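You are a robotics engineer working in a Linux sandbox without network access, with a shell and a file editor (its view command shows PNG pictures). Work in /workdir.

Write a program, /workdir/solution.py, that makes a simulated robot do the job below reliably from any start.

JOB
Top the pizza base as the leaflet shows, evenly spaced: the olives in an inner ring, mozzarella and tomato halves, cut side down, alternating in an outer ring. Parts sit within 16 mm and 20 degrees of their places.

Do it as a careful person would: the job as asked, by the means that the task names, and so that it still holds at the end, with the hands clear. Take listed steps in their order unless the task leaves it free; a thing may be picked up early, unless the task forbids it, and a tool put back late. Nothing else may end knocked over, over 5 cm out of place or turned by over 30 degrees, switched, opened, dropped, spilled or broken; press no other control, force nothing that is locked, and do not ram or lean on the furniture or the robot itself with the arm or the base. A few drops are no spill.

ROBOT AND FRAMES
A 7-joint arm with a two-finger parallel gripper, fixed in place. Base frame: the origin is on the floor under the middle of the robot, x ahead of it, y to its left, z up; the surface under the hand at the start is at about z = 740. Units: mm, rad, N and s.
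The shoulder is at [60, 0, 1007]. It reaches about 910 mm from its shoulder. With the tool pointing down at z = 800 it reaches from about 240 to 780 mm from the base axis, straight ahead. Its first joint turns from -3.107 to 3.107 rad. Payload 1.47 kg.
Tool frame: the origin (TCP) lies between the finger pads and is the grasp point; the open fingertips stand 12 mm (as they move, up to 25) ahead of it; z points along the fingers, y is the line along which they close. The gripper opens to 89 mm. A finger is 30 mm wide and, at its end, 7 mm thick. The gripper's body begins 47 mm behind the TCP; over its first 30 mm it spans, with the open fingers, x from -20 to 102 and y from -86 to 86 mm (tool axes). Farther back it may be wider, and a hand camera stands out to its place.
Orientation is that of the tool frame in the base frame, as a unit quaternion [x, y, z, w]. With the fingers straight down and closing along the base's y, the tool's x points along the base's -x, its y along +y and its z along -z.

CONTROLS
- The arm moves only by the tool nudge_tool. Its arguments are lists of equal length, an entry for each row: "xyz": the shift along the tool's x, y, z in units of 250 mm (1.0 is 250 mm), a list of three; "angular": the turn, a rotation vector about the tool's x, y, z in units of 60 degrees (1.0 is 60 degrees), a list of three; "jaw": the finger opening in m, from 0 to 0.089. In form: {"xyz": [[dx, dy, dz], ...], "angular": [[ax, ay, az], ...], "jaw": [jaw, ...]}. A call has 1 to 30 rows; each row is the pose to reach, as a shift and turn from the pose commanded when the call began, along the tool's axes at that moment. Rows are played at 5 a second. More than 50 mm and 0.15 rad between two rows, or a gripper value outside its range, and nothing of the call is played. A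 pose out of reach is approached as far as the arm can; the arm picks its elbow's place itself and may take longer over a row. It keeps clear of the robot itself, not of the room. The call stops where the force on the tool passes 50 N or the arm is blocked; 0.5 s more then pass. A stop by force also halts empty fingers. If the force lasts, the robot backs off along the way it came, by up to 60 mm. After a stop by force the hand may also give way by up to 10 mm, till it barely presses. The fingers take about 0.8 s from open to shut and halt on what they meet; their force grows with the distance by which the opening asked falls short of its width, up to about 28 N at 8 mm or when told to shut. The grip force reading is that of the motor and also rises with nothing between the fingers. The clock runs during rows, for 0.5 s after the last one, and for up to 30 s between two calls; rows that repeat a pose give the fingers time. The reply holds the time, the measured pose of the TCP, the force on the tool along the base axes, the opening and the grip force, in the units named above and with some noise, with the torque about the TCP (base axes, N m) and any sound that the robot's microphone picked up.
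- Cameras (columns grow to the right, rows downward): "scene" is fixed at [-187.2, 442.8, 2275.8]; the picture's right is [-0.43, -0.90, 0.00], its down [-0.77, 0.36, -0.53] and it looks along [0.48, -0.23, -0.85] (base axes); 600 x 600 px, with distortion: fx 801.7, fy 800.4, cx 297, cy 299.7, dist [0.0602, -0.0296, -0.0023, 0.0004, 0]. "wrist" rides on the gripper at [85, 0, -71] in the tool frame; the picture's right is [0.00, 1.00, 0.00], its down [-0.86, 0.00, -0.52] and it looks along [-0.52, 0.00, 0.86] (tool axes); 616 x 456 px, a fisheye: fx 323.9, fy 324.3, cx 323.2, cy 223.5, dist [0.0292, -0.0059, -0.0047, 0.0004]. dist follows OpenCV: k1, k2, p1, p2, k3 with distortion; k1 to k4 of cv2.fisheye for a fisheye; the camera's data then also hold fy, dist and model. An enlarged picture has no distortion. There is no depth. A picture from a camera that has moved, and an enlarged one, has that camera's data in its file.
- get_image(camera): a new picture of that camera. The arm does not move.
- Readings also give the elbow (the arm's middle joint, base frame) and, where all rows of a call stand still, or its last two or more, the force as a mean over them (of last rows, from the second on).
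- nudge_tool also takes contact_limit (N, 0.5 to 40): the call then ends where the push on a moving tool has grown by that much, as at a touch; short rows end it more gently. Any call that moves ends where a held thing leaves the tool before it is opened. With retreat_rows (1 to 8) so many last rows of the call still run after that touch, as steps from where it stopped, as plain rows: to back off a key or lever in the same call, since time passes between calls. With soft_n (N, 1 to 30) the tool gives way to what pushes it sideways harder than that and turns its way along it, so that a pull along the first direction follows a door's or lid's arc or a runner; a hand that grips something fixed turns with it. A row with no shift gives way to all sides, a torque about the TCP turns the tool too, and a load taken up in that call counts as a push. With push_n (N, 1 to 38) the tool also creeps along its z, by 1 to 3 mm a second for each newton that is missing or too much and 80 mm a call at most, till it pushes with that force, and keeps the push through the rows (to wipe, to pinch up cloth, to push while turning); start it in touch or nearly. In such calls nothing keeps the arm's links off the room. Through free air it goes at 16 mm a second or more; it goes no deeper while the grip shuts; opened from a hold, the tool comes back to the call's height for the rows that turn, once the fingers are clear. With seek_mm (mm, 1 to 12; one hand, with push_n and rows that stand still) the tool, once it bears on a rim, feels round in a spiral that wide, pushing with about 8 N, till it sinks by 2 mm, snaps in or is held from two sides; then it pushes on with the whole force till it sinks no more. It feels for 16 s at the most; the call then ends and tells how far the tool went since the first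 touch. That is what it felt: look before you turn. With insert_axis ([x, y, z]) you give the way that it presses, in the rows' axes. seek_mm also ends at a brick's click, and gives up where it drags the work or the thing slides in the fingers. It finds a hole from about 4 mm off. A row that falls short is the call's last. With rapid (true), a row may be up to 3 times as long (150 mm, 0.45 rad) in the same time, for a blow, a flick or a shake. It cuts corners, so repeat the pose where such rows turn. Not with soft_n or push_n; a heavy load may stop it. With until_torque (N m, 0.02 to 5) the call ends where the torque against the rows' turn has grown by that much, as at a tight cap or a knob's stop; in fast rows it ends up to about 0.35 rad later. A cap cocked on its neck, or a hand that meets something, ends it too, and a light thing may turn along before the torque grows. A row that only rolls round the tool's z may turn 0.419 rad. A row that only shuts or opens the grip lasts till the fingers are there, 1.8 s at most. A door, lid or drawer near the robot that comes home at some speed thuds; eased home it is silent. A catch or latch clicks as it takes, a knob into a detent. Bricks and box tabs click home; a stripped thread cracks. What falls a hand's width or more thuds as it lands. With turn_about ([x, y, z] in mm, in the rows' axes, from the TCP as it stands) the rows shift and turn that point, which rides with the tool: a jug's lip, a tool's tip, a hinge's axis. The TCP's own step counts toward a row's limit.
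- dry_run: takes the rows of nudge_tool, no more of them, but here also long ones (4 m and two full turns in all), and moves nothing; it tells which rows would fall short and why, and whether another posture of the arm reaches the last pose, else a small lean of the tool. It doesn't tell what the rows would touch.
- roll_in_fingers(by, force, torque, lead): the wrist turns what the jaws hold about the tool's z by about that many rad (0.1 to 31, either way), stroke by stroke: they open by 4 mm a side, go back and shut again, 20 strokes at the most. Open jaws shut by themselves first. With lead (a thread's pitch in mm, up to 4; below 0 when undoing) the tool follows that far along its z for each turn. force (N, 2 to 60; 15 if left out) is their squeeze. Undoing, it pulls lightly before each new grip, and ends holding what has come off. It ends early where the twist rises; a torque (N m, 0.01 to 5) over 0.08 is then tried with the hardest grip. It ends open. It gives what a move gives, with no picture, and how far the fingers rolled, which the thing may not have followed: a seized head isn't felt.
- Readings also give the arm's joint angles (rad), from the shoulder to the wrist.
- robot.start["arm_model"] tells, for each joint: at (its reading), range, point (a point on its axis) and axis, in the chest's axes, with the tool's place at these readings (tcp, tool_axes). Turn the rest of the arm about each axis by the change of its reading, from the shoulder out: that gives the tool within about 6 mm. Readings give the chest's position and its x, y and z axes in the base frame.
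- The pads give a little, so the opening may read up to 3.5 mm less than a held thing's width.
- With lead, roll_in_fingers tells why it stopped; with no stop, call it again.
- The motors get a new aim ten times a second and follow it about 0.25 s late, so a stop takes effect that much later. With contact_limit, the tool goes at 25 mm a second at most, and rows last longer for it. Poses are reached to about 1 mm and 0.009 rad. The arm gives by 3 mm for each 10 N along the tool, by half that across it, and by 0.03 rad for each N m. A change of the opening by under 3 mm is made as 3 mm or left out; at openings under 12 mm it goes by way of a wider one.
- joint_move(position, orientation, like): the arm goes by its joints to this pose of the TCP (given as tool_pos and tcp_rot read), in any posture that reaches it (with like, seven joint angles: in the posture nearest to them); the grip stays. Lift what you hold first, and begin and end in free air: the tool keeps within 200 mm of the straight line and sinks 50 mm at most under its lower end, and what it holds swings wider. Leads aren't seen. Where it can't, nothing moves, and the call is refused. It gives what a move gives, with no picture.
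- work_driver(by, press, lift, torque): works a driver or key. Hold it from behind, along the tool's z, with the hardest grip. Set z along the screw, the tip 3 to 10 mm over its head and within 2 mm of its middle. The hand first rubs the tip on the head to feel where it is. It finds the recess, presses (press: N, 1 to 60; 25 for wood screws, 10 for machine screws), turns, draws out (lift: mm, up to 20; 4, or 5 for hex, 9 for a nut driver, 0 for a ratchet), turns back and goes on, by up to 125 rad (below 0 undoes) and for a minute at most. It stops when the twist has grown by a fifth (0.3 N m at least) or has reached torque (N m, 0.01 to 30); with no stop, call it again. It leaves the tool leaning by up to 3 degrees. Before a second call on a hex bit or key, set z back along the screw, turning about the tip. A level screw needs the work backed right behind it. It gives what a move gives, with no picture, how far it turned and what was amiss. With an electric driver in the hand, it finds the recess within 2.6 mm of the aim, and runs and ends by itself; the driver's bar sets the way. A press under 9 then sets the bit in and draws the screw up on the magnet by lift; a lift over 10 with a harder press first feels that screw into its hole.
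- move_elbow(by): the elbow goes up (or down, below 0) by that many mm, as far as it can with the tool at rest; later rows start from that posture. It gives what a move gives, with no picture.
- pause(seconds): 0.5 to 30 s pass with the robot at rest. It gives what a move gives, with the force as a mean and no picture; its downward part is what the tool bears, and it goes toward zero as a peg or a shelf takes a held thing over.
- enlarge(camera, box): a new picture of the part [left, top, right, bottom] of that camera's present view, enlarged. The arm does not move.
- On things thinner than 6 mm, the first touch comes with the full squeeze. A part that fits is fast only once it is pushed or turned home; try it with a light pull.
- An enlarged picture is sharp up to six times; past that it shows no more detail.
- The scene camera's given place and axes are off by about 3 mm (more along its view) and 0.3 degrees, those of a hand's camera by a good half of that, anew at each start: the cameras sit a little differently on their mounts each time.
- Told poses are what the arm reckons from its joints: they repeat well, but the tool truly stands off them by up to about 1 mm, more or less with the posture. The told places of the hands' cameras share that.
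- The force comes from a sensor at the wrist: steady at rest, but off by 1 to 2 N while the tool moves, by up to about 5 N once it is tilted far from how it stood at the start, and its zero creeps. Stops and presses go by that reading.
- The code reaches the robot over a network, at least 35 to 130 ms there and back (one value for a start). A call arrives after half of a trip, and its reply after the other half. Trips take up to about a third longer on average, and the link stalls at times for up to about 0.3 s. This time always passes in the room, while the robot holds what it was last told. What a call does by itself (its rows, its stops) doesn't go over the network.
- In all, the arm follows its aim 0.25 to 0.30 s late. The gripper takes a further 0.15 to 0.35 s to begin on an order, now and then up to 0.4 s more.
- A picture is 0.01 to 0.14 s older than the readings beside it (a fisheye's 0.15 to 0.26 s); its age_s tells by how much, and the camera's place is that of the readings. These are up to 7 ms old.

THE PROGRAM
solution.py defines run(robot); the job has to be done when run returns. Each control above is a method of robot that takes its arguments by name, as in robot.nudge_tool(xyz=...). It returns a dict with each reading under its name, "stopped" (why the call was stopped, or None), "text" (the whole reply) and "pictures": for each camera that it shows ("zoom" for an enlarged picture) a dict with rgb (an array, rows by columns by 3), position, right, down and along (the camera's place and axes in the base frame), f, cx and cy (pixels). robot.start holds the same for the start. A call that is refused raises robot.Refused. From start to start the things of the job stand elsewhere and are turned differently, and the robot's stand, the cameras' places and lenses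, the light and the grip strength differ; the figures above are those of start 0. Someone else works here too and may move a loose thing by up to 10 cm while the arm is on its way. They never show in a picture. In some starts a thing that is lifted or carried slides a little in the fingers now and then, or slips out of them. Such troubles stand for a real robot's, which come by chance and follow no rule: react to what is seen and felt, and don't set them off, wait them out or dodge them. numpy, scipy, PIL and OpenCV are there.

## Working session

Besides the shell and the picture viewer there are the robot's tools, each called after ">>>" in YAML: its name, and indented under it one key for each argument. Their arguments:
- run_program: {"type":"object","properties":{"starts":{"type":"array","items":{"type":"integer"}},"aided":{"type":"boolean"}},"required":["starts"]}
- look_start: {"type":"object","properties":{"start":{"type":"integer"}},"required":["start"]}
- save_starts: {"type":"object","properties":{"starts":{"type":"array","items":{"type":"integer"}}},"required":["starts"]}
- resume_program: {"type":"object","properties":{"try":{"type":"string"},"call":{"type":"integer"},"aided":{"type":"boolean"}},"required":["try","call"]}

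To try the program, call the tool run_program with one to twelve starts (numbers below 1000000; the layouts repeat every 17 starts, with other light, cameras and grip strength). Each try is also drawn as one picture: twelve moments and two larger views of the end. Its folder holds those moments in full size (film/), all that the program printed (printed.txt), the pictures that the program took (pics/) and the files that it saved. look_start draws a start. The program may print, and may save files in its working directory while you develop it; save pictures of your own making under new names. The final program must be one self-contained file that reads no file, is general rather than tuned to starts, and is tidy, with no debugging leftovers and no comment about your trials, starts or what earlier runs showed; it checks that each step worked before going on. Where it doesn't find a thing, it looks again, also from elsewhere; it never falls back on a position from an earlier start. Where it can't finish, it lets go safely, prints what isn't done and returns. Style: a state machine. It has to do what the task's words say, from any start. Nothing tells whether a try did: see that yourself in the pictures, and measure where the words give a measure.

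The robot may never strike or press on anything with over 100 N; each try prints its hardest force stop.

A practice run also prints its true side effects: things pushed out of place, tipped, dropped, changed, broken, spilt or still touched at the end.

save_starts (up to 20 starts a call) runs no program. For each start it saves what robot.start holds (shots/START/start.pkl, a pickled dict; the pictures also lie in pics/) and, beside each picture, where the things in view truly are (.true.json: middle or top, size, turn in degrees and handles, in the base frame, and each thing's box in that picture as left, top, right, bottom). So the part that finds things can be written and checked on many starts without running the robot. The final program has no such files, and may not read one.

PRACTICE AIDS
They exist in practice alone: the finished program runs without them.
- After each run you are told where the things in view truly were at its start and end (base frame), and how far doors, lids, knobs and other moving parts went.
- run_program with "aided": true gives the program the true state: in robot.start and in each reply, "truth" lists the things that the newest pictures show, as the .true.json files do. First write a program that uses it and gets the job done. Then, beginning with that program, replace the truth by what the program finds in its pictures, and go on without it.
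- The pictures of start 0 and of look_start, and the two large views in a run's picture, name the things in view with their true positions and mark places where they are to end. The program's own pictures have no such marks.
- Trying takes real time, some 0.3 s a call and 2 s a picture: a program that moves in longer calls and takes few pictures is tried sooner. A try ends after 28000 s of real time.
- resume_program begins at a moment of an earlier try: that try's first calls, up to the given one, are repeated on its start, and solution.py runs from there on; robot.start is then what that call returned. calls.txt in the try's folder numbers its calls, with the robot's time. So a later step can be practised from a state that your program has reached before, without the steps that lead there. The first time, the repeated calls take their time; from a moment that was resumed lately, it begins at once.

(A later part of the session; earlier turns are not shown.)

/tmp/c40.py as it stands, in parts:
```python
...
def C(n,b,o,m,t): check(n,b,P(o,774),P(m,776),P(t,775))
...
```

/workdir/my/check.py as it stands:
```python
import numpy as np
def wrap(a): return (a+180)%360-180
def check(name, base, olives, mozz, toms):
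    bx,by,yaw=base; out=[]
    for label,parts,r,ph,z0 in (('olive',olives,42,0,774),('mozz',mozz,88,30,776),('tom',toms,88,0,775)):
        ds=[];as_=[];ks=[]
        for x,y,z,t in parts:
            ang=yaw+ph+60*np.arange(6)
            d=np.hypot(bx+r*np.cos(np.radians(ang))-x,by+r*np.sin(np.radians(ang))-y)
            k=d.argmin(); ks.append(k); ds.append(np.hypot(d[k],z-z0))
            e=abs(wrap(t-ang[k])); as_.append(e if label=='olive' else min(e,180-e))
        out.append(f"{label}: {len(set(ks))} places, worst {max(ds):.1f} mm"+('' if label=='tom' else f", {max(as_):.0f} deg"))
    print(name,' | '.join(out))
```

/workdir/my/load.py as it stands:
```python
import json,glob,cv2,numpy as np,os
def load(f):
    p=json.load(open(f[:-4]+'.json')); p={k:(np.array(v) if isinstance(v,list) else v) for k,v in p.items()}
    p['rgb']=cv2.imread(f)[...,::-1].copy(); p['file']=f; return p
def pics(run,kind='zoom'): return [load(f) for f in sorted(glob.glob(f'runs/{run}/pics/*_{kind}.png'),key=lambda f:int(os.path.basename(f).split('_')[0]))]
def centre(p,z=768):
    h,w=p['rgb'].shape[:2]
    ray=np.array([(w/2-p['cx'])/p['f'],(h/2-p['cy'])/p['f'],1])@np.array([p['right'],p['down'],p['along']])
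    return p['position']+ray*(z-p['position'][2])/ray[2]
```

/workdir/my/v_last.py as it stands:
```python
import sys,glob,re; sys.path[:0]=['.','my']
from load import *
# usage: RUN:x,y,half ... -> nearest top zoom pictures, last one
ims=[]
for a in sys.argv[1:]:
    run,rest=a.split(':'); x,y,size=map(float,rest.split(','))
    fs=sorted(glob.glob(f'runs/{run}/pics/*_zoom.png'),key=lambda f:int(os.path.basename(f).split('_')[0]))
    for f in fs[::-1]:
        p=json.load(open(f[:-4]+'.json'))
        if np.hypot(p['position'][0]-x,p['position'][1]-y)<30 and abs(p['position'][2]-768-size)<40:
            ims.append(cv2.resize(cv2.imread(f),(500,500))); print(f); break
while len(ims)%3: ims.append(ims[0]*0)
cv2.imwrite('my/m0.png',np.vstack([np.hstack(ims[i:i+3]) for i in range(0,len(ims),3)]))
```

View /workdir/my/m0.png

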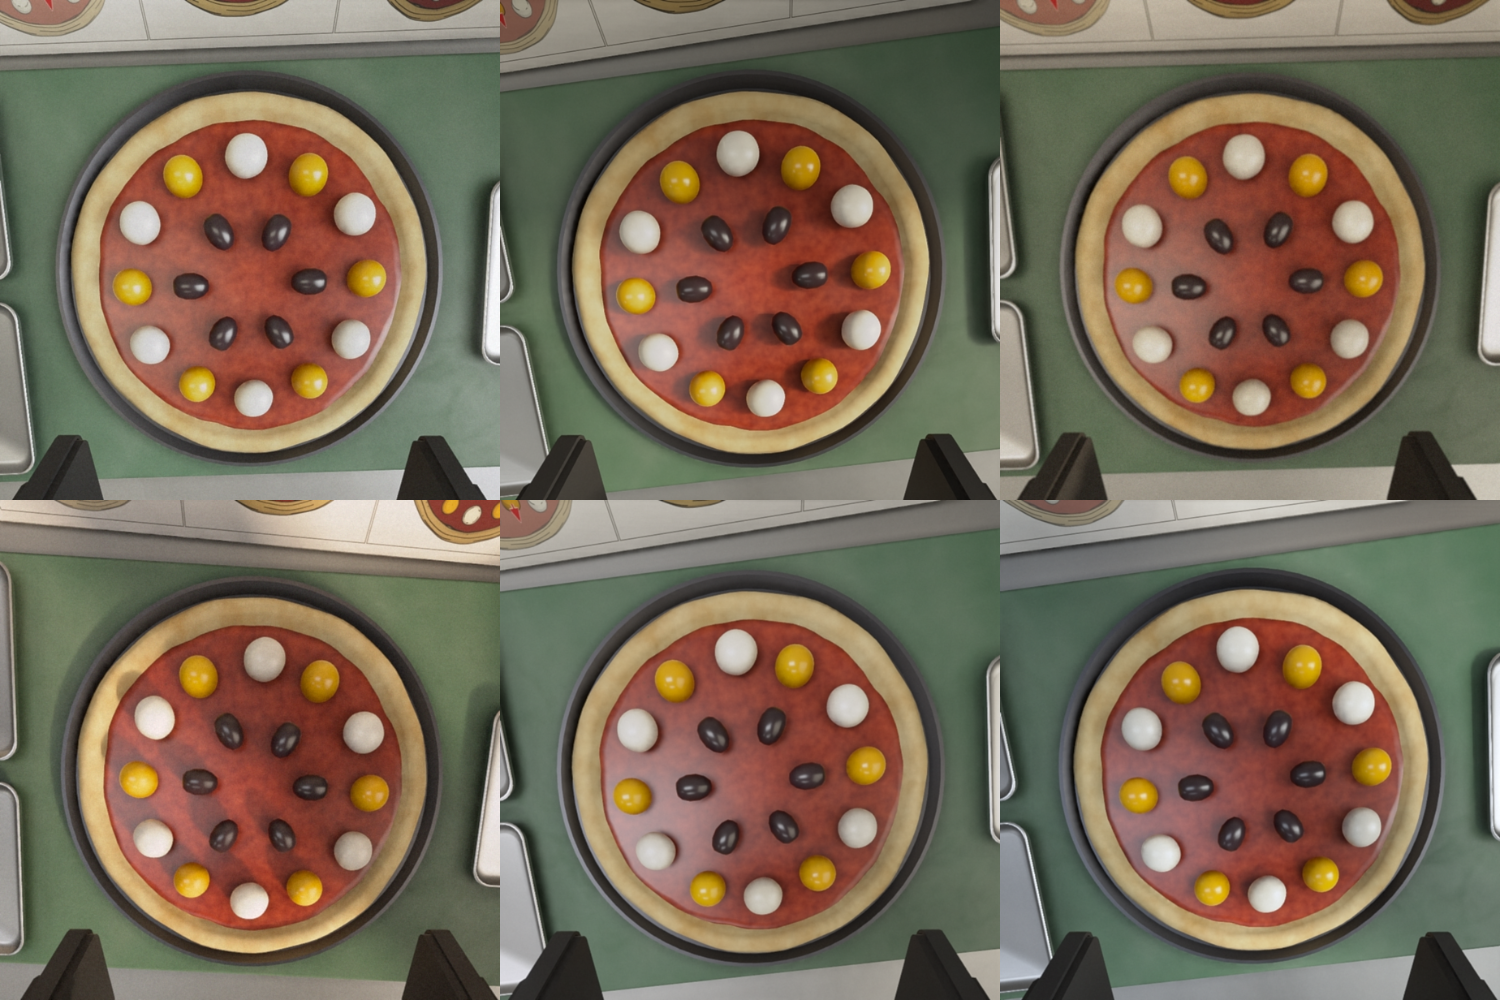

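```bash
cd /workdir; ls runs/044_start250/pics/*.png | sed -n 50,72p | xargs -n1 basename | tr '\n' ' '; python3 - <<'E'
import glob
from PIL import Image
fs=sorted(glob.glob('/workdir/runs/044_start250/pics/*.png'))
fs=[f for f in fs if 196<=int(f.split('/')[-1][:3])<=240]
w=[f for f in fs if 'wrist' in f][:2]; z=[f for f in fs if 'zoom' in f]
pick=[z[1] if len(z)>1 else z[0], w[-1]]
print(pick)
ims=[Image.open(f).convert('RGB') for f in pick]
ims=[i.resize((int(i.width*600/i.height),600)) for i in ims]
m=Image.new('RGB',(sum(i.width for i in ims),600)); x=0
for i in ims: m.paste(i,(x,0)); x+=i.width
m.save('/workdir/my/m1.png')
E
cat src/20_vision.py src/30_scene.py
```

```text
176_zoom.png 185_wrist.png 192_zoom.png 194_zoom.png 196_zoom.png 199_zoom.png 201_zoom.png 203_zoom.png 208_zoom.png 222_wrist.png 224_wrist.png 226_zoom.png 228_zoom.png 230_zoom.png 232_zoom.png 235_zoom.png 237_zoom.png 239_zoom.png 241_zoom.png 244_zoom.png 246_zoom.png 248_zoom.png 250_zoom.png ['/workdir/runs/044_start250/pics/199_zoom.png', '/workdir/runs/044_start250/pics/224_wrist.png']


# ---------------------------------------------------------------- pictures

def project(picture, points):
    """Pixels at which the hand camera sees points; an enlarged picture is free of its fisheye."""
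    axes = np.array([picture["right"], picture["down"], picture["along"]])
    v = (points - picture["position"]) @ axes.T
    if picture.get("model") == "fisheye":
        off = np.hypot(v[..., 0], v[..., 1]) + 1e-9
        theta = np.minimum(np.arctan2(off, v[..., 2]), np.pi / 2)
        scale = theta * np.polyval([*picture["dist"][3::-1], 1], theta ** 2) / off
    else:
        scale = 1 / np.maximum(v[..., 2], 1.0)
    focal = picture["f"], picture.get("fy", picture["f"])
    return v[..., :2] * scale[..., None] * focal + (picture["cx"], picture["cy"])


def plan_grid(centre, half, pitch):
    """A level square of points; rows run along x and columns along y."""
    steps = np.arange(-half, half + pitch / 2, pitch)
    return centre + steps[:, None, None] * [1, 0, 0] + steps[None, :, None] * [0, 1, 0]


def sample(picture, grid, pitch):
    """Colours at a grid of points that lie pitch mm apart, and which of them are in the picture."""
    pixels = project(picture, grid).astype(np.float32)
    rgb = picture["rgb"].astype(np.float32)
    step = pitch * picture["f"] / np.linalg.norm(grid.mean((0, 1)) - picture["position"])
    if step > 1.2:
        rgb = cv2.GaussianBlur(rgb, (0, 0), 0.4 * step)
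    inside = np.all((pixels >= 0) & (pixels <= np.array(rgb.shape[1::-1]) - 1), -1)
    return cv2.remap(rgb, pixels, None, cv2.INTER_LINEAR, borderMode=cv2.BORDER_REPLICATE), inside


def blur(image, sigma):
    return cv2.GaussianBlur(image, (0, 0), sigma)


def ramp(value, low, high):
    return np.clip((value - low) / (high - low), 0, 1)


def tints(rgb):
    """Redness over green and yellowness over blue, free of brightness."""
    r, g, b = np.moveaxis(np.log(rgb + 6), -1, 0)
    return r - g, g - b


def white_balance(picture):
    """Gains for red, green and blue that make the counter grey."""
    rgb, inside = sample(picture, plan_grid(np.array([650.0, 0.0, COUNTER_Z]), 400, 8), 8)
    colours = np.stack(tints(rgb[inside & (rgb.mean(-1) > 70) & (rgb.max(-1) < 250)]), -1)
    cast = np.zeros(2)
    for spread in (0.2, 0.12, 0.08, 0.06):
        greys = colours[np.linalg.norm(colours - cast, axis=1) < spread]
        if len(greys) > 100:
            cast = np.median(greys, 0)
    return np.exp([-cast[0], 0, cast[1]]).astype(np.float32)


def edge_field(rgb, sigma):
    """Sharp edges as (cos, sin) of twice their normal's angle; faint and strong ones weigh alike."""
    bright = 100 * np.log(rgb + 12)
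    band = blur(bright, sigma) - blur(bright, 3.5 * sigma)
    gx, gy = cv2.Scharr(band, -1, 1, 0) / 32, cv2.Scharr(band, -1, 0, 1) / 32
    xx, yy, xy = (blur((a * b).sum(-1), sigma) for a, b in ((gx, gx), (gy, gy), (gx, gy)))
    energy = xx + yy
    peak = ndimage.maximum_filter(energy, 2 * round(4 * sigma) + 1)
    return np.stack([xx - yy, 2 * xy]) / (peak + 3 * np.median(energy) + 0.02)


class Patch:
    """A picture redrawn as if its camera were aimed at a point, at so many pixels per mm there."""

    def __init__(self, picture, centre, half, scale):
        self.eye, self.scale, self.mid = picture["position"], scale, round(half * scale)
        self.range = np.linalg.norm(centre - self.eye)
        along = unit(centre - self.eye)
        right = unit(np.cross(picture["down"], along))
        self.axes = np.array([right, np.cross(along, right), along])
        steps = np.arange(-self.mid, self.mid + 1) / scale
        grid = centre + steps[None, :, None] * self.axes[0] + steps[:, None, None] * self.axes[1]
        self.rgb, self.valid = sample(picture, grid, 1 / scale)

    def pixels(self, points):
        v = (points - self.eye) @ self.axes.T
        return self.mid + self.scale * self.range * v[..., :2] / v[..., 2:]

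    def ray(self, pixel):
        return unit(np.append((np.asarray(pixel) - self.mid) / self.scale, self.range) @ self.axes)

    def hit(self, pixel, z):
        ray = self.ray(pixel)
        return self.eye + ray * (z - self.eye[2]) / ray[2]


# ---------------------------------------------------------------- spotting toppings

CLEAR_SIGHTING = 0.4              # likeness that suggests a topping where none is known
LIKELY_SIGHTING = 0.3             # likeness worth a closer look when one is being sought
FAINT_SIGHTING = 0.18             # likeness that confirms one where it is expected
YELLOW_SHARE = 0.12               # a round topping that shows more yellow is a tomato half


def colour_match(dark, rgb):
    """How well each pixel's colour suits an olive (dark) or one of the round toppings, from 0 to 1."""
    red, yellow = tints(rgb)
    surround = rgb.max(-1) if dark else rgb.mean(-1)                # bare sauce is bright in its red alone
    light = rgb.mean(-1) / max(np.percentile(surround, 95), 140)
    if dark:
        return ramp(light, 0.55, 0.4) * ramp(red, -0.15, -0.03) * ramp(red, 0.65, 0.45) * ramp(yellow, 0.35, 0.2)
    pale = ramp(light, 0.35, 0.55) * ramp(abs(red - 0.03), 0.22, 0.14) * ramp(abs(yellow - 0.1), 0.35, 0.25)
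    return np.maximum(pale, yellowness(rgb))


def yellowness(rgb):
    red, yellow = tints(rgb)
    return ramp(yellow, 0.25, 0.45) * ramp(red, -0.12, -0.04) * ramp(red - 0.6 * yellow, 0.15, 0.0)


def yellow_share(patch, pixel):
    """How much of the round topping at a pixel is yellow. Glare can bleach most of a tomato half."""
    rows, cols = np.indices(patch.valid.shape)
    return yellowness(patch.rgb[np.hypot(cols - pixel[0], rows - pixel[1]) < 11.5 * patch.scale]).mean()


def outline_response(edges, long, short, angle):
    """For each pixel, how much of an ellipse about it is drawn by edges; one-sided arcs count little."""
    size = int(long + 6)
    y, x = np.mgrid[-size:size + 1, -size:size + 1]
    w = (x + 1j * y) * np.exp(-1j * angle)
    off = (np.hypot(w.real / long, w.imag / short) - 1) * short
    normal = np.angle(w.real / long ** 2 + 1j * w.imag / short ** 2) + angle
    ring = np.exp(-0.5 * (off / (0.11 * short)) ** 2) / (2.2 * np.pi * (long + short))
    whole, sideways, lengthways = (
        sum(cv2.filter2D(edges[i], -1, (weight * wave(2 * normal)).astype(np.float32))
            for i, wave in enumerate((np.cos, np.sin)))
        for weight in (ring, ring * np.cos(normal), ring * np.sin(normal)))
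    return (whole - np.hypot(sideways, lengthways)) * 14 / short


def likeness(dark, patch, edges, leeway=0.0):
    """For each pixel of a patch, how much it looks like the middle of an olive (dark) or of a round topping.

    Leeway is the weight that an outline keeps where its colour seems wrong.
    """
    colour = ramp(blur(colour_match(dark, patch.rgb).astype(np.float32), 4.3 * patch.scale), 0.3, 0.75)
    colour = np.maximum(colour, leeway) * patch.valid
    if colour.max() < 0.2:
        return 0 * colour
    outlines = [(12.1, 9.6, k * np.pi / 6) for k in range(6)] if dark else [(r, r, 0) for r in (12, 13.4, 14.8)]
    return colour * np.max([outline_response(edges, long * patch.scale, short * patch.scale, angle)
                            for long, short, angle in outlines], 0)


def spot_parts(picture, centre, half, least):
    """Everything within half of a point that may be a topping, best first."""
    count = int(np.ceil(half / (0.3 * np.linalg.norm(centre - picture["position"]))))
    size = half / count
    found = []
    for dx, dy in product(np.linspace(size - half, half - size, count), repeat=2):
        middle = centre + (dx, dy, 0)
        patch = Patch(picture, middle, 1.42 * size + 22, 1.5)
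        edges = edge_field(patch.rgb, 1.2)
        for dark in (True, False):
            like = likeness(dark, patch, edges)
            for row, col in np.argwhere((like > least) & (like == ndimage.maximum_filter(like, 15))):
                pos = patch.hit((col, row), centre[2])
                if abs(pos - middle).max() < size + 2:
                    kind = OLIVE if dark else TOMATO if yellow_share(patch, (col, row)) > YELLOW_SHARE else MOZZARELLA
                    found.append(Part(kind, pos, float(like[row, col])))
    return thin_out(found)


def thin_out(parts):
    """Of sightings that overlap, keep the best."""
    kept = []
    for part in sorted(parts, key=lambda p: -p.score):
        if all(apart(part.pos, other.pos) > 16 for other in kept):
            kept.append(part)
    return kept


# ---------------------------------------------------------------- fitting a topping's pose

SLIGHT_LEAN = 22 * DEG


def along_loop(loop, count):
    """Evenly spaced points on a closed polygon, with the direction of the side that each is on."""
    sides = np.roll(loop, -1, 0) - loop
    ends = np.concatenate([[0], np.cumsum(np.hypot(*sides.T))])
    at = (np.arange(count) + 0.5) / count * ends[-1]
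    side = np.searchsorted(ends, at) - 1
    points = loop[side] + sides[side] * ((at - ends[side]) / np.diff(ends)[side])[:, None]
    return points, np.arctan2(sides[side, 1], sides[side, 0])


class CloseUp(Patch):
    """An enlarged view of one topping, against which poses can be scored."""
    SCALE, PLAY = 6, 18           # pixels per mm; pixels by which an outline may be slid

    def __init__(self, picture, centre):
        super().__init__(picture, centre, 22, self.SCALE)
        edges = edge_field(self.rgb, 1.3)
        self.fields = {}
        for sigma in (3.0, 1.2):
            soft = np.stack([blur(plane, sigma) for plane in edges]) * np.hypot(sigma, 1.4) / 1.4
            self.fields[sigma] = np.lib.stride_tricks.sliding_window_view(soft, (2 * self.PLAY + 1,) * 2, (1, 2))

    def support(self, points, direction, sigma):
        """Summed edge evidence for outline points, for every slide of the outline."""
        windows = self.fields[sigma]
        col, row = np.clip(np.round(points).astype(int) - self.PLAY, 0, windows.shape[1] - 1).T
        return -np.tensordot([np.cos(2 * direction), np.sin(2 * direction)], windows[:, row, col], 2)

    def match(self, kind, pos, axes, sigma):
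        """Score of a pose, and the ray on which the topping's middle then lies."""
        hull = cv2.convexHull(self.pixels(pos + kind.points @ axes.T).astype(np.float32))[:, 0]
        total = self.support(*along_loop(hull, 64), sigma)
        if kind.face:
            z, r = kind.face
            if z * axes[:, 2] @ unit(self.eye - pos) > 0.2 * abs(z):
                rim = self.pixels(pos + (level(np.arange(24) * np.pi / 12) * r + UP * z) @ axes.T)
                points, direction = along_loop(rim, round(3.5 * r))
                inner = np.array([cv2.pointPolygonTest(hull, tuple(p), True) > self.scale for p in points])
                total = total + self.support(points[inner], direction[inner], sigma) - 0.3 * inner.sum()
        row, col = np.unravel_index(total.argmax(), total.shape)
        return total[row, col] / 64, self.ray(self.pixels(pos) + (col - self.PLAY, row - self.PLAY))


def meet(eyes, rays, near):
    """The point closest to some rays (and, where they leave it open, to near), and their largest miss."""
    across = [np.eye(3) - np.outer(ray, ray) for ray in rays]
    point = np.linalg.solve(sum(across) + 1e-4 * np.eye(3), sum(m @ e for m, e in zip(across, eyes)) + 1e-4 * near)
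    return point, max(np.linalg.norm(m @ (point - e)) for m, e in zip(across, eyes))


def trial_axes(kind):
    """Orientations spread over the ways that a topping can lie."""
    for tilt in np.multiply(kind.tilts, DEG):
        for swing in np.linspace(0, 2 * np.pi, max(1, round(20 * np.sin(tilt))), endpoint=False):
            for spin in range(0, 180, 60 if tilt else 20) if kind.oval else (0,):
                yield turn(level(swing) * tilt) @ turn(UP * spin * DEG)


def settle(kind, axes):
    """Take out a slight lean: nothing rests that way on a flat surface, so it is an error of the fit."""
    axis = axes[:, 2]
    lean = kind.lean(axis)
    if not 0 < lean < SLIGHT_LEAN:
        return axes
    return turn(np.cross(axis, level(heading(axis)) if kind.lies else UP) * lean / np.sin(lean)) @ axes


def fit_part(pictures, guess):
    """What the topping near a sighting is and how it lies, from enlargements taken at several places."""
    eyes = [picture["position"] for picture in pictures]
    patches = [Patch(picture, guess.pos, 32, 2) for picture in pictures]
    likes = [likeness(guess.kind is OLIVE, patch, edge_field(patch.rgb, 1.2), 0.3)[32:-32, 32:-32] for patch in patches]
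    pixels = [np.add(np.unravel_index(like.argmax(), like.shape)[::-1], 32) for like in likes]
    pos, miss = meet(eyes, [patch.ray(pixel) for patch, pixel in zip(patches, pixels)], guess.pos)
    if miss > 7 or np.linalg.norm(pos - guess.pos) > 35:
        return None
    kind = guess.kind
    if kind is not OLIVE:
        below = [yellow_share(patch, patch.pixels(pos - 5 * UP)) for patch in patches]
        kind = TOMATO if sorted(below)[-2] > YELLOW_SHARE / 2 else MOZZARELLA
    views = [CloseUp(picture, pos) for picture in pictures]
    free_axes = np.eye(3)[:3 if kind.oval else 2]

    def rate(at, frame, sigma):
        scores, rays = zip(*(view.match(kind, at, frame, sigma) for view in views))
        return np.mean(scores), frame, rays

    def refine(start):
        at = meet(eyes, start[2], pos)[0]
        best = start
        for step, sigma in ((10, 3.0), (6, 1.2), (3, 1.2)):
            changes = [turn(sign * step * DEG * axis) for axis in free_axes for sign in (1, -1)]
            changes += [np.eye(3) * (1 + sign * step / 500) for sign in (1, -1)]
            best = rate(at, best[1], sigma)
            for _ in range(8):
                other = max((rate(at, best[1] @ change, sigma) for change in changes), key=lambda r: r[0])
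                if other[0] <= best[0] or abs(np.linalg.norm(other[1][0]) - 1.01) > 0.07:
                    break
                best = other
            at = meet(eyes, best[2], at)[0]
        return best

    trials = [rate(pos, 1.015 * axes, 3.0) for axes in trial_axes(kind)]
    if kind is TOMATO:            # where the cut faces up, it may be the cut that was sighted rather than the body
        trials += [rate(pos + depth * axes[:, 2], 1.015 * axes, 3.0)
                   for axes in trial_axes(kind) if axes[2, 2] < -0.3 for depth in (4, 8)]
    starts = []
    for trial in sorted(trials, key=lambda r: -r[0]):
        if len(starts) < 5 and all(unit(trial[1][:, 2]) @ unit(other[1][:, 2]) < np.cos(35 * DEG) for other in starts):
            starts.append(trial)
    score, frame, rays = max(map(refine, starts), key=lambda r: r[0])
    if kind is MOZZARELLA and kind.lean(-unit(frame[:, 2])) < SLIGHT_LEAN:      # a ball sits as well on its other end
        score, frame, rays = refine(rate(pos, frame @ turn(np.pi * level(OVAL_AXIS)), 3.0))
    pos, miss = meet(eyes, rays, pos)
    return Part(kind, pos, float(score), settle(kind, unit(frame))) if miss < 4 and score > 0.45 else None


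def unmoved(picture, part):
    """Whether a measured topping's outline is seen where it should be."""
    return CloseUp(picture, part.pos).match(part.kind, part.pos, part.axes, 3.0)[0] > 0.35


# ---------------------------------------------------------------- the pizza and its board

@dataclass
class Pizza:
    """The base: the middle of its sauce, and the heading that is the leaflet's right."""
    pos: np.ndarray
    yaw: float = 0.0

    def place(self, kind, index):
        """Where a topping belongs, and the heading that it should have there."""
        angle = self.yaw + kind.phase + index * 2 * np.pi / PER_RING
        return self.pos + kind.ring * level(angle), angle


@dataclass
class Board:
    """The board under the pan and the trays. The leaflet stands behind it and leans away."""
    pos: np.ndarray
    back: np.ndarray
    half_depth: float
    half_length: float

    def point(self, back, left):
        return self.pos + back * self.back + left * np.cross(UP, self.back)

    def offsets(self, points):
        """How far points lie behind and to the left of its middle."""
        return (points - self.pos) @ self.back, (points - self.pos) @ np.cross(UP, self.back)

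    def covers(self, points, margin=0.0):
        back, left = self.offsets(points)
        return (abs(back) < self.half_depth + margin) & (abs(left) < self.half_length + margin)

    def off_limits(self, points):
        """Whether points are near the leaflet, or so far past an end that a wall may be there."""
        back, left = self.offsets(points)
        return (back > self.half_depth + 5 + 0.35 * (points[..., 2] - COUNTER_Z)) | (abs(left) > self.half_length + 110)


def sauce_colour(rgb):
    red, yellow = tints(rgb)
    return red - np.maximum(yellow, 0)


def find_sauce(picture):
    """Rough middle of the pizza: the best disc of red within the arm's reach."""
    pitch = 4
    grid = plan_grid(np.array([500.0, 0.0, SAUCE_Z]), 700, pitch)
    rgb, inside = sample(picture, grid, pitch)
    red = ((sauce_colour(rgb) > 0.3) & inside).astype(np.float32)
    r = np.hypot(*np.mgrid[-36:37, -36:37]) * pitch
    disc, surround = r < SAUCE_RADIUS, (r > SAUCE_RADIUS + 8) & (r < 144)
    fill = cv2.filter2D(red, -1, disc / disc.sum() - surround / surround.sum())
    best = np.unravel_index(fill.argmax(), fill.shape)
    return grid[best] if fill[best] > 0.4 else None


def find_board(picture, near):
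    pitch = 4
    grid = plan_grid(np.array([near[0], near[1], BOARD_Z]), 640, pitch)
    rgb, inside = sample(picture, grid, pitch)
    red, yellow = tints(rgb)
    green = ndimage.binary_opening((yellow - 2 * red > 0.27) & (red < -0.07) & (rgb[..., 1] > 35) & inside)
    labels = ndimage.label(green)[0]
    large = np.flatnonzero(np.bincount(labels.ravel())[1:] * pitch ** 2 > 4000) + 1
    if not len(large):
        return None
    middle, size, angle = cv2.minAreaRect(grid[np.isin(labels, large)][:, :2].astype(np.float32))
    back = level(np.float64(angle + (90 if size[0] > size[1] else 0)) * DEG)
    return Board(np.array([*middle, BOARD_Z]), back * np.sign(back[0]), min(size) / 2, max(size) / 2)


def sauce_rim(picture, centre):
    """Headings and radii about centre at which the sauce is seen to end."""
    angles, pitch = np.arange(360) * DEG, 0.25
    radii = SAUCE_RADIUS + np.arange(-20, 20, pitch)
    rgb, inside = sample(picture, centre + radii[None, :, None] * level(angles)[:, None], pitch)
    dough = rgb @ [-0.35, 1, -0.65] / (rgb.mean((1, 2))[:, None] + 20)     # above zero on dough, below on sauce
    rise = ndimage.gaussian_filter1d(dough, 3, 1, order=1)
    before, after = (np.roll(ndimage.uniform_filter1d(dough, 8, 1), shift, 1) for shift in (16, -12))
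    rise *= (before < -0.01) & (after > 0.03) & inside & (abs(radii - SAUCE_RADIUS) < 15)
    seen = rise.max(1) > 0.006
    return angles[seen], radii[rise.argmax(1)][seen]


def robust_fit(design, values):
    """Least squares that ignores outliers: coefficients and residuals."""
    weights = np.ones(len(values))
    for spread in (8, 4, 2, 1, 1, 0.5, 0.5):
        coefficients = np.linalg.lstsq(design * weights[:, None], values * weights, rcond=None)[0]
        residuals = values - design @ coefficients
        weights = 1 / (1 + (residuals / spread) ** 2)
    return coefficients, residuals


def sauce_waves(angles):
    return sum(size * np.cos(count * angles + phase * DEG) for count, size, phase in SAUCE_WAVES)


def fit_pizza(picture, guess):
    """The pizza's middle and heading from the whole rim of its sauce, seen from above."""
    centre = guess
    for _ in range(4):
        angles, radii = sauce_rim(picture, centre)
        if len(angles) < 120:
            return None
        design = np.column_stack([np.ones(len(angles)), level(angles)[:, :2], level(2 * angles)[:, :2]])
        centre = centre + np.append(robust_fit(design[:, :3], radii)[0][1:], 0)
    yaws = np.arange(360) * DEG
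    misfit = [np.minimum(abs(robust_fit(design, radii - sauce_waves(angles - yaw))[1]), 1.5).mean() for yaw in yaws]
    return Pizza(centre, float(yaws[np.argmin(misfit)])) if min(misfit) < 0.45 else None


def still_there(picture, pizza):
    """Whether the visible part of the sauce's rim lies where it did."""
    angles, radii = sauce_rim(picture, pizza.pos)
    if len(angles) < 70:
        return False
    design = np.column_stack([np.ones(len(angles)), level(angles)[:, :2]])
    fit, residuals = robust_fit(design, radii - SAUCE_RADIUS - sauce_waves(angles - pizza.yaw))
    # A rim that looks too large is nearer to the camera than was thought, rather than elsewhere.
    shift = fit[1:] - fit[0] / SAUCE_RADIUS * (pizza.pos - picture["position"])[:2]
    return np.mean(abs(residuals) < 1.5) > 0.65 and np.linalg.norm(shift) < 8


class Clutter:
    """Sharp edges around a topping in a picture from above: rims, steps and neighbours."""
    HALF, PITCH = 50, 0.5

    def __init__(self, picture, part):
        grid = plan_grid(part.pos, self.HALF, self.PITCH)
        self.corner = grid[0, 0]
        bright = np.log(sample(picture, grid, self.PITCH)[0] + 12)
        sharp = np.linalg.norm(blur(bright, 1) - blur(bright, 3), axis=-1)
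        own = np.zeros(sharp.shape, np.uint8)
        cv2.fillConvexPoly(own, cv2.convexHull(self.cells(part.body)[:, ::-1].astype(np.int32)), 1)
        self.map = blur(ramp(sharp, 0.03, 0.1) * (ndimage.distance_transform_edt(1 - own) > 4 / self.PITCH), 2)

    def cells(self, points):
        return np.clip(np.round((points - self.corner)[:, :2] / self.PITCH), 0, 2 * self.HALF / self.PITCH).astype(int)

    def under(self, points):
        return self.map[tuple(self.cells(points).T)].mean()
```

View /workdir/my/m1.png

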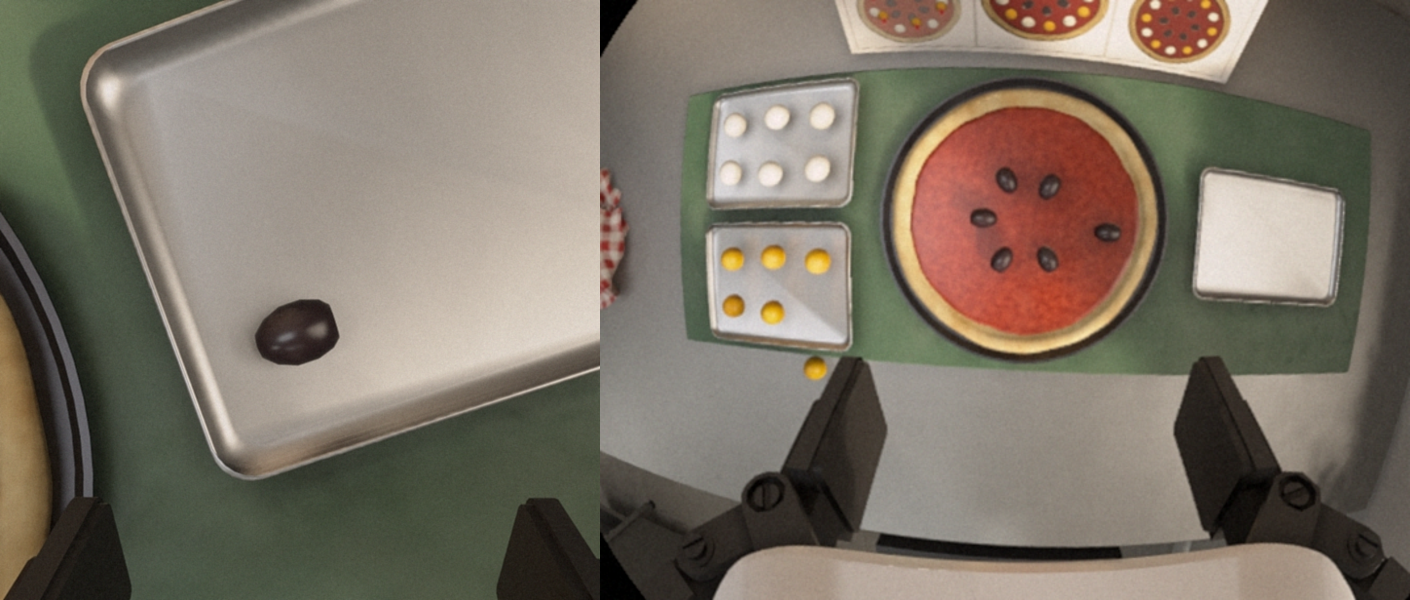

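>>> run_program:
  starts: [254,256,258,260,262]

```text
start 254: the program ran to its end; ended at 789 s after 537 calls; force stops 0; side effects: none; picture: runs/045_start254/film.png
truly, at the start (base frame, mm): pizza base middle [655.0, -120.0, 764.0], turned -90.0 degrees; black olive middle [627.0, -339.0, 767.0], turned -90.0 degrees; black olive middle [623.0, -398.0, 767.0], turned -23.0 degrees; black olive middle [627.0, -459.0, 767.0], turned 44.0 degrees; black olive middle [683.0, -341.0, 767.0], turned 111.0 degrees; black olive middle [687.0, -402.0, 767.0], turned 178.0 degrees; black olive middle [684.0, -459.0, 767.0], turned -115.0 degrees; mozzarella ball middle [705.0, 220.0, 769.0], turned -90.0 degrees; mozzarella ball middle [701.0, 162.0, 769.0], turned -23.0 degrees; mozzarella ball middle [705.0, 101.0, 769.0], turned 44.0 degrees; mozzarella ball middle [761.0, 219.0, 769.0], turned 111.0 degrees; mozzarella ball middle [765.0, 158.0, 769.0], turned 178.0 degrees; mozzarella ball middle [761.0, 101.0, 769.0], turned -115.0 degrees; cherry tomato half middle [474.0, 202.0, 750.0], turned -1.0 degrees; cherry tomato half middle [555.0, 197.0, 768.0], turned -158.0 degrees; cherry tomato half middle [549.0, 101.0, 768.0], turned 44.0 degrees
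truly, at the end (base frame, mm): pizza base middle [655.0, -120.0, 764.0], turned -90.0 degrees; black olive middle [695.0, -141.0, 774.0], turned -30.0 degrees; black olive middle [693.0, -99.0, 774.0], turned 30.0 degrees; black olive middle [657.0, -76.0, 774.0], turned 90.0 degrees; black olive middle [622.0, -141.0, 774.0], turned -150.0 degrees; black olive middle [620.0, -97.0, 774.0], turned 151.0 degrees; black olive middle [656.0, -162.0, 774.0], turned -90.0 degrees; mozzarella ball middle [700.0, -44.0, 776.0], turned -117.0 degrees; mozzarella ball middle [701.0, -195.0, 776.0], turned -63.0 degrees; mozzarella ball middle [744.0, -118.0, 776.0], turned 8.0 degrees; mozzarella ball middle [613.0, -43.0, 776.0], turned 110.0 degrees; mozzarella ball middle [569.0, -119.0, 776.0], turned -174.0 degrees; mozzarella ball middle [612.0, -197.0, 776.0], turned -115.0 degrees; cherry tomato half middle [733.0, -165.0, 775.0], turned 60.0 degrees; cherry tomato half middle [735.0, -75.0, 775.0], turned 171.0 degrees; cherry tomato half middle [581.0, -76.0, 775.0], turned 90.0 degrees
The pizza is topped.

start 256: the program ran to its end; ended at 850 s after 562 calls; force stops 0; side effects: none; picture: runs/045_start256/film.png
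truly, at the start (base frame, mm): pizza base middle [605.0, -20.0, 764.0], turned -90.0 degrees; black olive middle [577.0, -239.0, 767.0], turned -90.0 degrees; black olive middle [573.0, -298.0, 767.0], turned -23.0 degrees; black olive middle [577.0, -359.0, 767.0], turned 44.0 degrees; black olive middle [633.0, -241.0, 767.0], turned 111.0 degrees; black olive middle [637.0, -302.0, 767.0], turned 178.0 degrees; black olive middle [634.0, -359.0, 767.0], turned -115.0 degrees; mozzarella ball middle [655.0, 320.0, 769.0], turned -90.0 degrees; mozzarella ball middle [651.0, 262.0, 769.0], turned -23.0 degrees; mozzarella ball middle [655.0, 201.0, 769.0], turned 44.0 degrees; mozzarella ball middle [711.0, 319.0, 769.0], turned 111.0 degrees; mozzarella ball middle [715.0, 258.0, 769.0], turned 178.0 degrees; mozzarella ball middle [711.0, 201.0, 769.0], turned -115.0 degrees; cherry tomato half middle [411.0, 262.0, 751.0], turned -87.0 degrees; cherry tomato half middle [493.0, 298.0, 768.0], turned -11.0 degrees; cherry tomato half middle [499.0, 201.0, 768.0], turned 44.0 degrees
truly, at the end (base frame, mm): pizza base middle [605.0, -20.0, 764.0], turned -90.0 degrees; black olive middle [604.0, 23.0, 774.0], turned 91.0 degrees; black olive middle [603.0, -63.0, 774.0], turned -90.0 degrees; black olive middle [640.0, 1.0, 774.0], turned 30.0 degrees; black olive middle [568.0, 1.0, 774.0], turned 150.0 degrees; black olive middle [568.0, -41.0, 774.0], turned -150.0 degrees; black olive middle [639.0, -41.0, 774.0], turned -30.0 degrees; mozzarella ball middle [649.0, 57.0, 776.0], turned -122.0 degrees; mozzarella ball middle [648.0, -97.0, 776.0], turned -59.0 degrees; mozzarella ball middle [560.0, -96.0, 776.0], turned 66.0 degrees; mozzarella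 ball middle [561.0, 57.0, 776.0], turned 115.0 degrees; mozzarella ball middle [693.0, -19.0, 776.0], turned 178.0 degrees; mozzarella ball middle [517.0, -20.0, 776.0], turned -174.0 degrees; cherry tomato half middle [527.0, 24.0, 775.0], turned -175.0 degrees; cherry tomato half middle [528.0, -66.0, 775.0], turned -58.0 degrees; cherry tomato half middle [680.0, 24.0, 775.0], turned 26.0 degrees
The pizza is topped.

start 258: the program ran to its end; ended at 928 s after 606 calls; force stops 0; side effects: none; picture: runs/045_start258/film.png
truly, at the start (base frame, mm): pizza base middle [655.0, -120.0, 764.0], turned -90.0 degrees; black olive middle [627.0, -340.0, 767.0], turned -90.0 degrees; black olive middle [623.0, -398.0, 767.0], turned -23.0 degrees; black olive middle [627.0, -459.0, 767.0], turned 44.0 degrees; black olive middle [683.0, -342.0, 767.0], turned 111.0 degrees; black olive middle [687.0, -402.0, 767.0], turned 178.0 degrees; black olive middle [684.0, -459.0, 767.0], turned -115.0 degrees; mozzarella ball middle [705.0, 220.0, 769.0], turned -90.0 degrees; mozzarella ball middle [701.0, 162.0, 769.0], turned -23.0 degrees; mozzarella ball middle [705.0, 101.0, 769.0], turned 44.0 degrees; mozzarella ball middle [761.0, 219.0, 769.0], turned 111.0 degrees; mozzarella ball middle [765.0, 158.0, 769.0], turned 178.0 degrees; mozzarella ball middle [761.0, 100.0, 769.0], turned -115.0 degrees; cherry tomato half middle [549.0, 220.0, 768.0], turned -90.0 degrees; cherry tomato half middle [473.0, 166.0, 750.0], turned 122.0 degrees; cherry tomato half middle [478.0, 114.0, 750.0], turned 64.0 degrees
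truly, at the end (base frame, mm): pizza base middle [655.0, -120.0, 764.0], turned -90.0 degrees; black olive middle [692.0, -101.0, 774.0], turned 30.0 degrees; black olive middle [691.0, -144.0, 774.0], turned -30.0 degrees; black olive middle [654.0, -80.0, 774.0], turned 91.0 degrees; black olive middle [618.0, -101.0, 774.0], turned 150.0 degrees; black olive middle [618.0, -143.0, 774.0], turned -150.0 degrees; black olive middle [655.0, -165.0, 774.0], turned -90.0 degrees; mozzarella ball middle [700.0, -44.0, 776.0], turned -117.0 degrees; mozzarella ball middle [699.0, -198.0, 776.0], turned -60.0 degrees; mozzarella ball middle [745.0, -122.0, 776.0], turned 13.0 degrees; mozzarella ball middle [611.0, -45.0, 776.0], turned 126.0 degrees; mozzarella ball middle [568.0, -121.0, 776.0], turned -174.0 degrees; mozzarella ball middle [612.0, -197.0, 776.0], turned -110.0 degrees; cherry tomato half middle [579.0, -78.0, 775.0], turned -120.0 degrees; cherry tomato half middle [732.0, -78.0, 775.0], turned 139.0 degrees; cherry tomato half middle [655.0, -210.0, 775.0], turned 72.0 degrees
carry: stopped in row 16: the held thing left the tool; the commanded pose is now the measured one
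The pizza is topped.

start 260: the program ran to its end; ended at 850 s after 563 calls; force stops 0; side effects: none; picture: runs/045_start260/film.png
truly, at the start (base frame, mm): pizza base middle [605.0, -70.0, 764.0], turned -90.0 degrees; black olive middle [577.0, -289.0, 767.0], turned -90.0 degrees; black olive middle [573.0, -348.0, 767.0], turned -23.0 degrees; black olive middle [577.0, -409.0, 767.0], turned 44.0 degrees; black olive middle [633.0, -291.0, 767.0], turned 111.0 degrees; black olive middle [637.0, -352.0, 767.0], turned 178.0 degrees; black olive middle [634.0, -409.0, 767.0], turned -115.0 degrees; mozzarella ball middle [655.0, 270.0, 769.0], turned -90.0 degrees; mozzarella ball middle [651.0, 212.0, 769.0], turned -23.0 degrees; mozzarella ball middle [655.0, 151.0, 769.0], turned 44.0 degrees; mozzarella ball middle [711.0, 269.0, 769.0], turned 111.0 degrees; mozzarella ball middle [715.0, 208.0, 769.0], turned 178.0 degrees; mozzarella ball middle [711.0, 151.0, 769.0], turned -115.0 degrees; cherry tomato half middle [410.0, 267.0, 751.0], turned 67.0 degrees; cherry tomato half middle [483.0, 205.0, 768.0], turned -118.0 degrees; cherry tomato half middle [499.0, 151.0, 768.0], turned 44.0 degrees
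truly, at the end (base frame, mm): pizza base middle [605.0, -70.0, 764.0], turned -90.0 degrees; black olive middle [606.0, -25.0, 774.0], turned 90.0 degrees; black olive middle [605.0, -111.0, 774.0], turned -90.0 degrees; black olive middle [640.0, -49.0, 774.0], turned 30.0 degrees; black olive middle [571.0, -49.0, 774.0], turned 150.0 degrees; black olive middle [568.0, -91.0, 774.0], turned -150.0 degrees; black olive middle [644.0, -91.0, 774.0], turned -30.0 degrees; mozzarella ball middle [517.0, -68.0, 776.0], turned 178.0 degrees; mozzarella ball middle [562.0, 7.0, 776.0], turned -60.0 degrees; mozzarella ball middle [694.0, -69.0, 776.0], turned 7.0 degrees; mozzarella ball middle [651.0, -145.0, 776.0], turned 107.0 degrees; mozzarella ball middle [562.0, -144.0, 776.0], turned 63.0 degrees; mozzarella ball middle [649.0, 8.0, 776.0], turned -120.0 degrees; cherry tomato half middle [683.0, -110.0, 775.0], turned 45.0 degrees; cherry tomato half middle [683.0, -24.0, 775.0], turned -95.0 degrees; cherry tomato half middle [529.0, -24.0, 775.0], turned 28.0 degrees
The pizza is topped.

start 262: the program ran to its end; ended at 880 s after 562 calls; force stops 0; side effects: none; picture: runs/045_start262/film.png
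truly, at the start (base frame, mm): pizza base middle [605.0, -70.0, 764.0], turned -90.0 degrees; black olive middle [577.0, -289.0, 767.0], turned -90.0 degrees; black olive middle [573.0, -348.0, 767.0], turned -23.0 degrees; black olive middle [577.0, -409.0, 767.0], turned 44.0 degrees; black olive middle [633.0, -291.0, 767.0], turned 111.0 degrees; black olive middle [637.0, -352.0, 767.0], turned 178.0 degrees; black olive middle [634.0, -409.0, 767.0], turned -115.0 degrees; mozzarella ball middle [655.0, 270.0, 769.0], turned -90.0 degrees; mozzarella ball middle [651.0, 212.0, 769.0], turned -23.0 degrees; mozzarella ball middle [655.0, 151.0, 769.0], turned 44.0 degrees; mozzarella ball middle [711.0, 269.0, 769.0], turned 111.0 degrees; mozzarella ball middle [715.0, 208.0, 769.0], turned 178.0 degrees; mozzarella ball middle [711.0, 151.0, 769.0], turned -115.0 degrees; cherry tomato half middle [479.0, 209.0, 768.0], turned 110.0 degrees; cherry tomato half middle [425.0, 193.0, 750.0], turned -161.0 degrees; cherry tomato half middle [416.0, 132.0, 751.0], turned -62.0 degrees
truly, at the end (base frame, mm): pizza base middle [605.0, -70.0, 764.0], turned -90.0 degrees; black olive middle [606.0, -114.0, 774.0], turned -90.0 degrees; black olive middle [642.0, -50.0, 774.0], turned 30.0 degrees; black olive middle [606.0, -29.0, 774.0], turned 90.0 degrees; black olive middle [568.0, -50.0, 774.0], turned 150.0 degrees; black olive middle [570.0, -92.0, 774.0], turned -150.0 degrees; black olive middle [643.0, -92.0, 774.0], turned -30.0 degrees; mozzarella ball middle [694.0, -69.0, 776.0], turned -178.0 degrees; mozzarella ball middle [648.0, -147.0, 776.0], turned -68.0 degrees; mozzarella ball middle [561.0, -146.0, 776.0], turned 67.0 degrees;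 mozzarella ball middle [649.0, 6.0, 776.0], turned 57.0 degrees; mozzarella ball middle [561.0, 6.0, 776.0], turned 119.0 degrees; mozzarella ball middle [517.0, -71.0, 776.0], turned -175.0 degrees; cherry tomato half middle [682.0, -26.0, 775.0], turned 143.0 degrees; cherry tomato half middle [606.0, -158.0, 775.0], turned -164.0 degrees; cherry tomato half middle [529.0, -115.0, 775.0], turned 115.0 degrees
The pizza is topped.
```

```bash
cd /workdir; md5sum solution.py; head -4 /tmp/c40.py > /tmp/c45.py; cat >> /tmp/c45.py <<'E'
C(254,(655,-120,-90),'695 -141 -30;693 -99 30;657 -76 90;622 -141 -150;620 -97 151;656 -162 -90','700 -44 -117;701 -195 -63;744 -118 8;613 -43 110;569 -119 -174;612 -197 -115','733 -165 0;735 -75 0;581 -76 0')
C(256,(605,-20,-90),'604 23 91;603 -63 -90;640 1 30;568 1 150;568 -41 -150;639 -41 -30','649 57 -122;648 -97 -59;560 -96 66;561 57 115;693 -19 178;517 -20 -174','527 24 0;528 -66 0;680 24 0')
C(258,(655,-120,-90),'692 -101 30;691 -144 -30;654 -80 91;618 -101 150;618 -143 -150;655 -165 -90','700 -44 -117;699 -198 -60;745 -122 13;611 -45 126;568 -121 -174;612 -197 -110','579 -78 0;732 -78 0;655 -210 0')
C(260,(605,-70,-90),'606 -25 90;605 -111 -90;640 -49 30;571 -49 150;568 -91 -150;644 -91 -30','517 -68 178;562 7 -60;694 -69 7;651 -145 107;562 -144 63;649 8 -120','683 -110 0;683 -24 0;529 -24 0')
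C(262,(605,-70,-90),'606 -114 -90;642 -50 30;606 -29 90;568 -50 150;570 -92 -150;643 -92 -30','694 -69 -178;648 -147 -68;561 -146 67;649 6 57;561 6 119;517 -71 -175','682 -26 0;606 -158 0;529 -115 0')
E
python3 /tmp/c45.py; python3 my/v_last.py 045_start254:640,-120,310 045_start256:590,-20,310 045_start258:640,-120,310 045_start260:590,-70,310 045_start262:590,-70,310; grep -n joint_move runs/045_start258/calls.txt
python3 - <<'E'
import glob
from PIL import Image
fs=sorted(glob.glob('/workdir/runs/045_start258/pics/*.png'))
pairs=[b for a,b in zip(fs,fs[1:]) if 'wrist' in a and 'wrist' in b and int(b.split('/')[-1][:3])>20]
print(pairs)
m=Image.open('/workdir/my/m0.png').convert('RGB')
if pairs: m.paste(Image.open(pairs[0]).convert('RGB').resize((500,370)),(1000,560))
m.save('/workdir/my/m0.png')
E
grep -nE 'open\(|pickle|truth|import ' solution.py; grep -niE '#.*(start [0-9]|trial|tried|earlier|debug)' solution.py
```

```text
3a054bfba4707d0e22b558908bac7a87  solution.py
254 olive: 6 places, worst 3.6 mm, 1 deg | mozz: 6 places, worst 2.3 mm, 10 deg | tom: 3 places, worst 3.9 mm
256 olive: 6 places, worst 2.4 mm, 1 deg | mozz: 6 places, worst 1.3 mm, 6 deg | tom: 3 places, worst 2.2 mm
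258 olive: 6 places, worst 3.0 mm, 1 deg | mozz: 6 places, worst 2.8 mm, 13 deg | tom: 3 places, worst 2.2 mm
260 olive: 6 places, worst 3.2 mm, 0 deg | mozz: 6 places, worst 2.4 mm, 13 deg | tom: 3 places, worst 4.4 mm
262 olive: 6 places, worst 2.2 mm, 0 deg | mozz: 6 places, worst 1.4 mm, 8 deg | tom: 3 places, worst 1.0 mm
runs/045_start254/pics/588_zoom.png
runs/045_start256/pics/613_zoom.png
runs/045_start258/pics/660_zoom.png
runs/045_start260/pics/615_zoom.png
runs/045_start262/pics/614_zoom.png
3:3 4.7 s joint_move
102:102 155.1 s joint_move
606:606 928.4 s joint_move
['/workdir/runs/045_start258/pics/129_wrist.png', '/workdir/runs/045_start258/pics/610_wrist.png']
5:from dataclasses import dataclass, field, replace
6:from functools import partial
7:from itertools import product
8:from typing import NamedTuple
10:import cv2
11:import numpy as np
12:from scipy import ndimage
13:from scipy.spatial.transform import Rotation
```

View /workdir/my/m0.png

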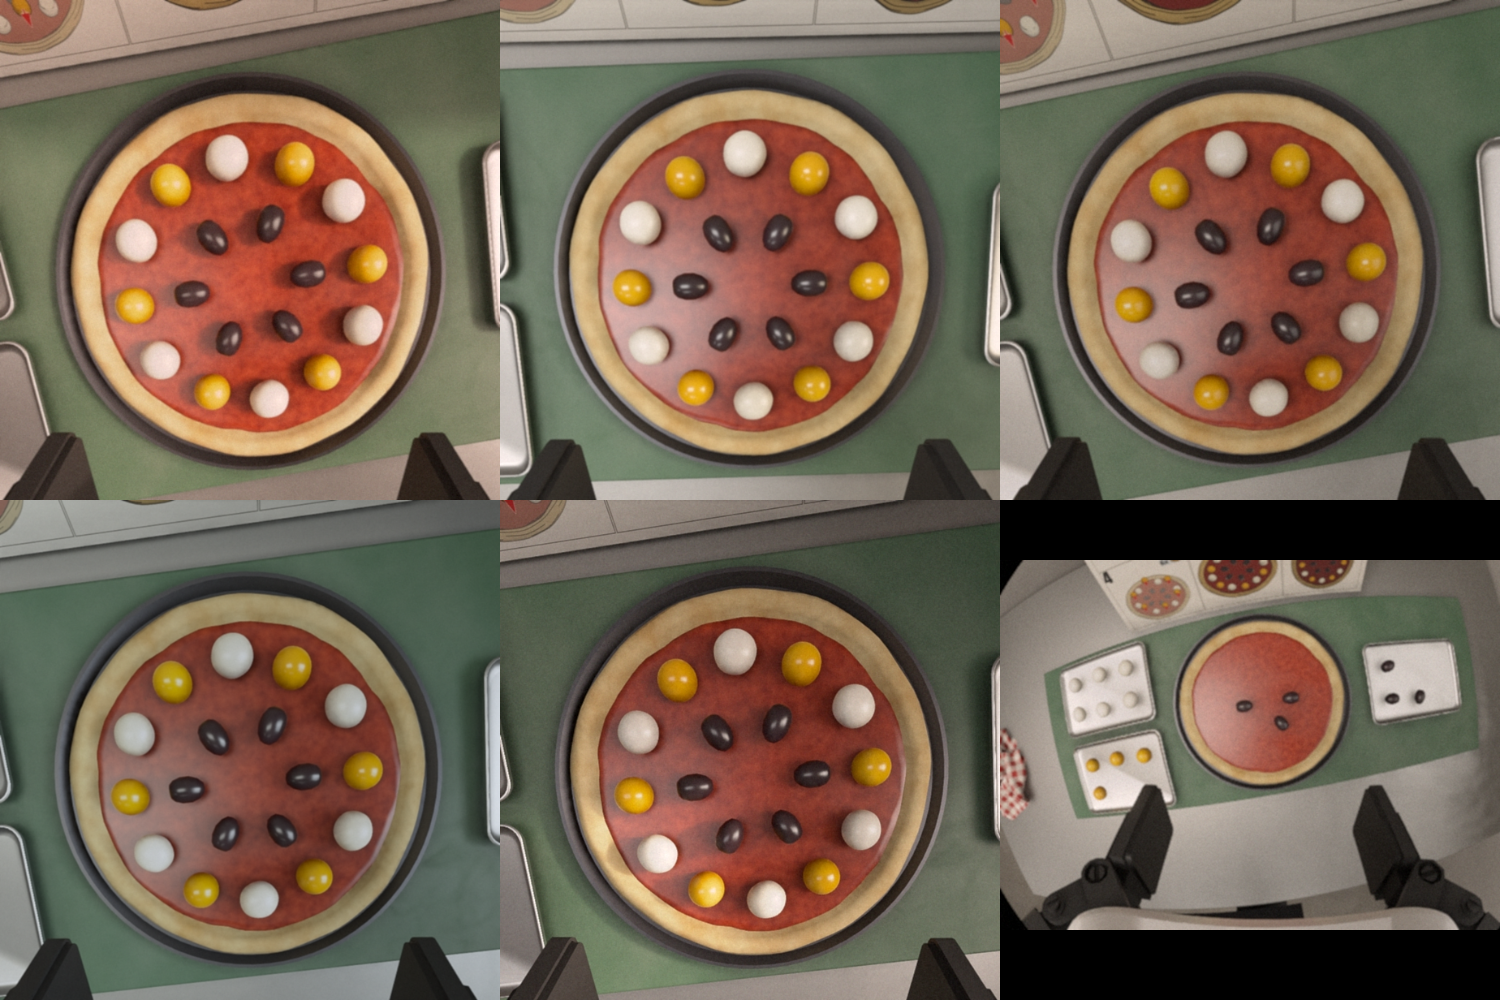

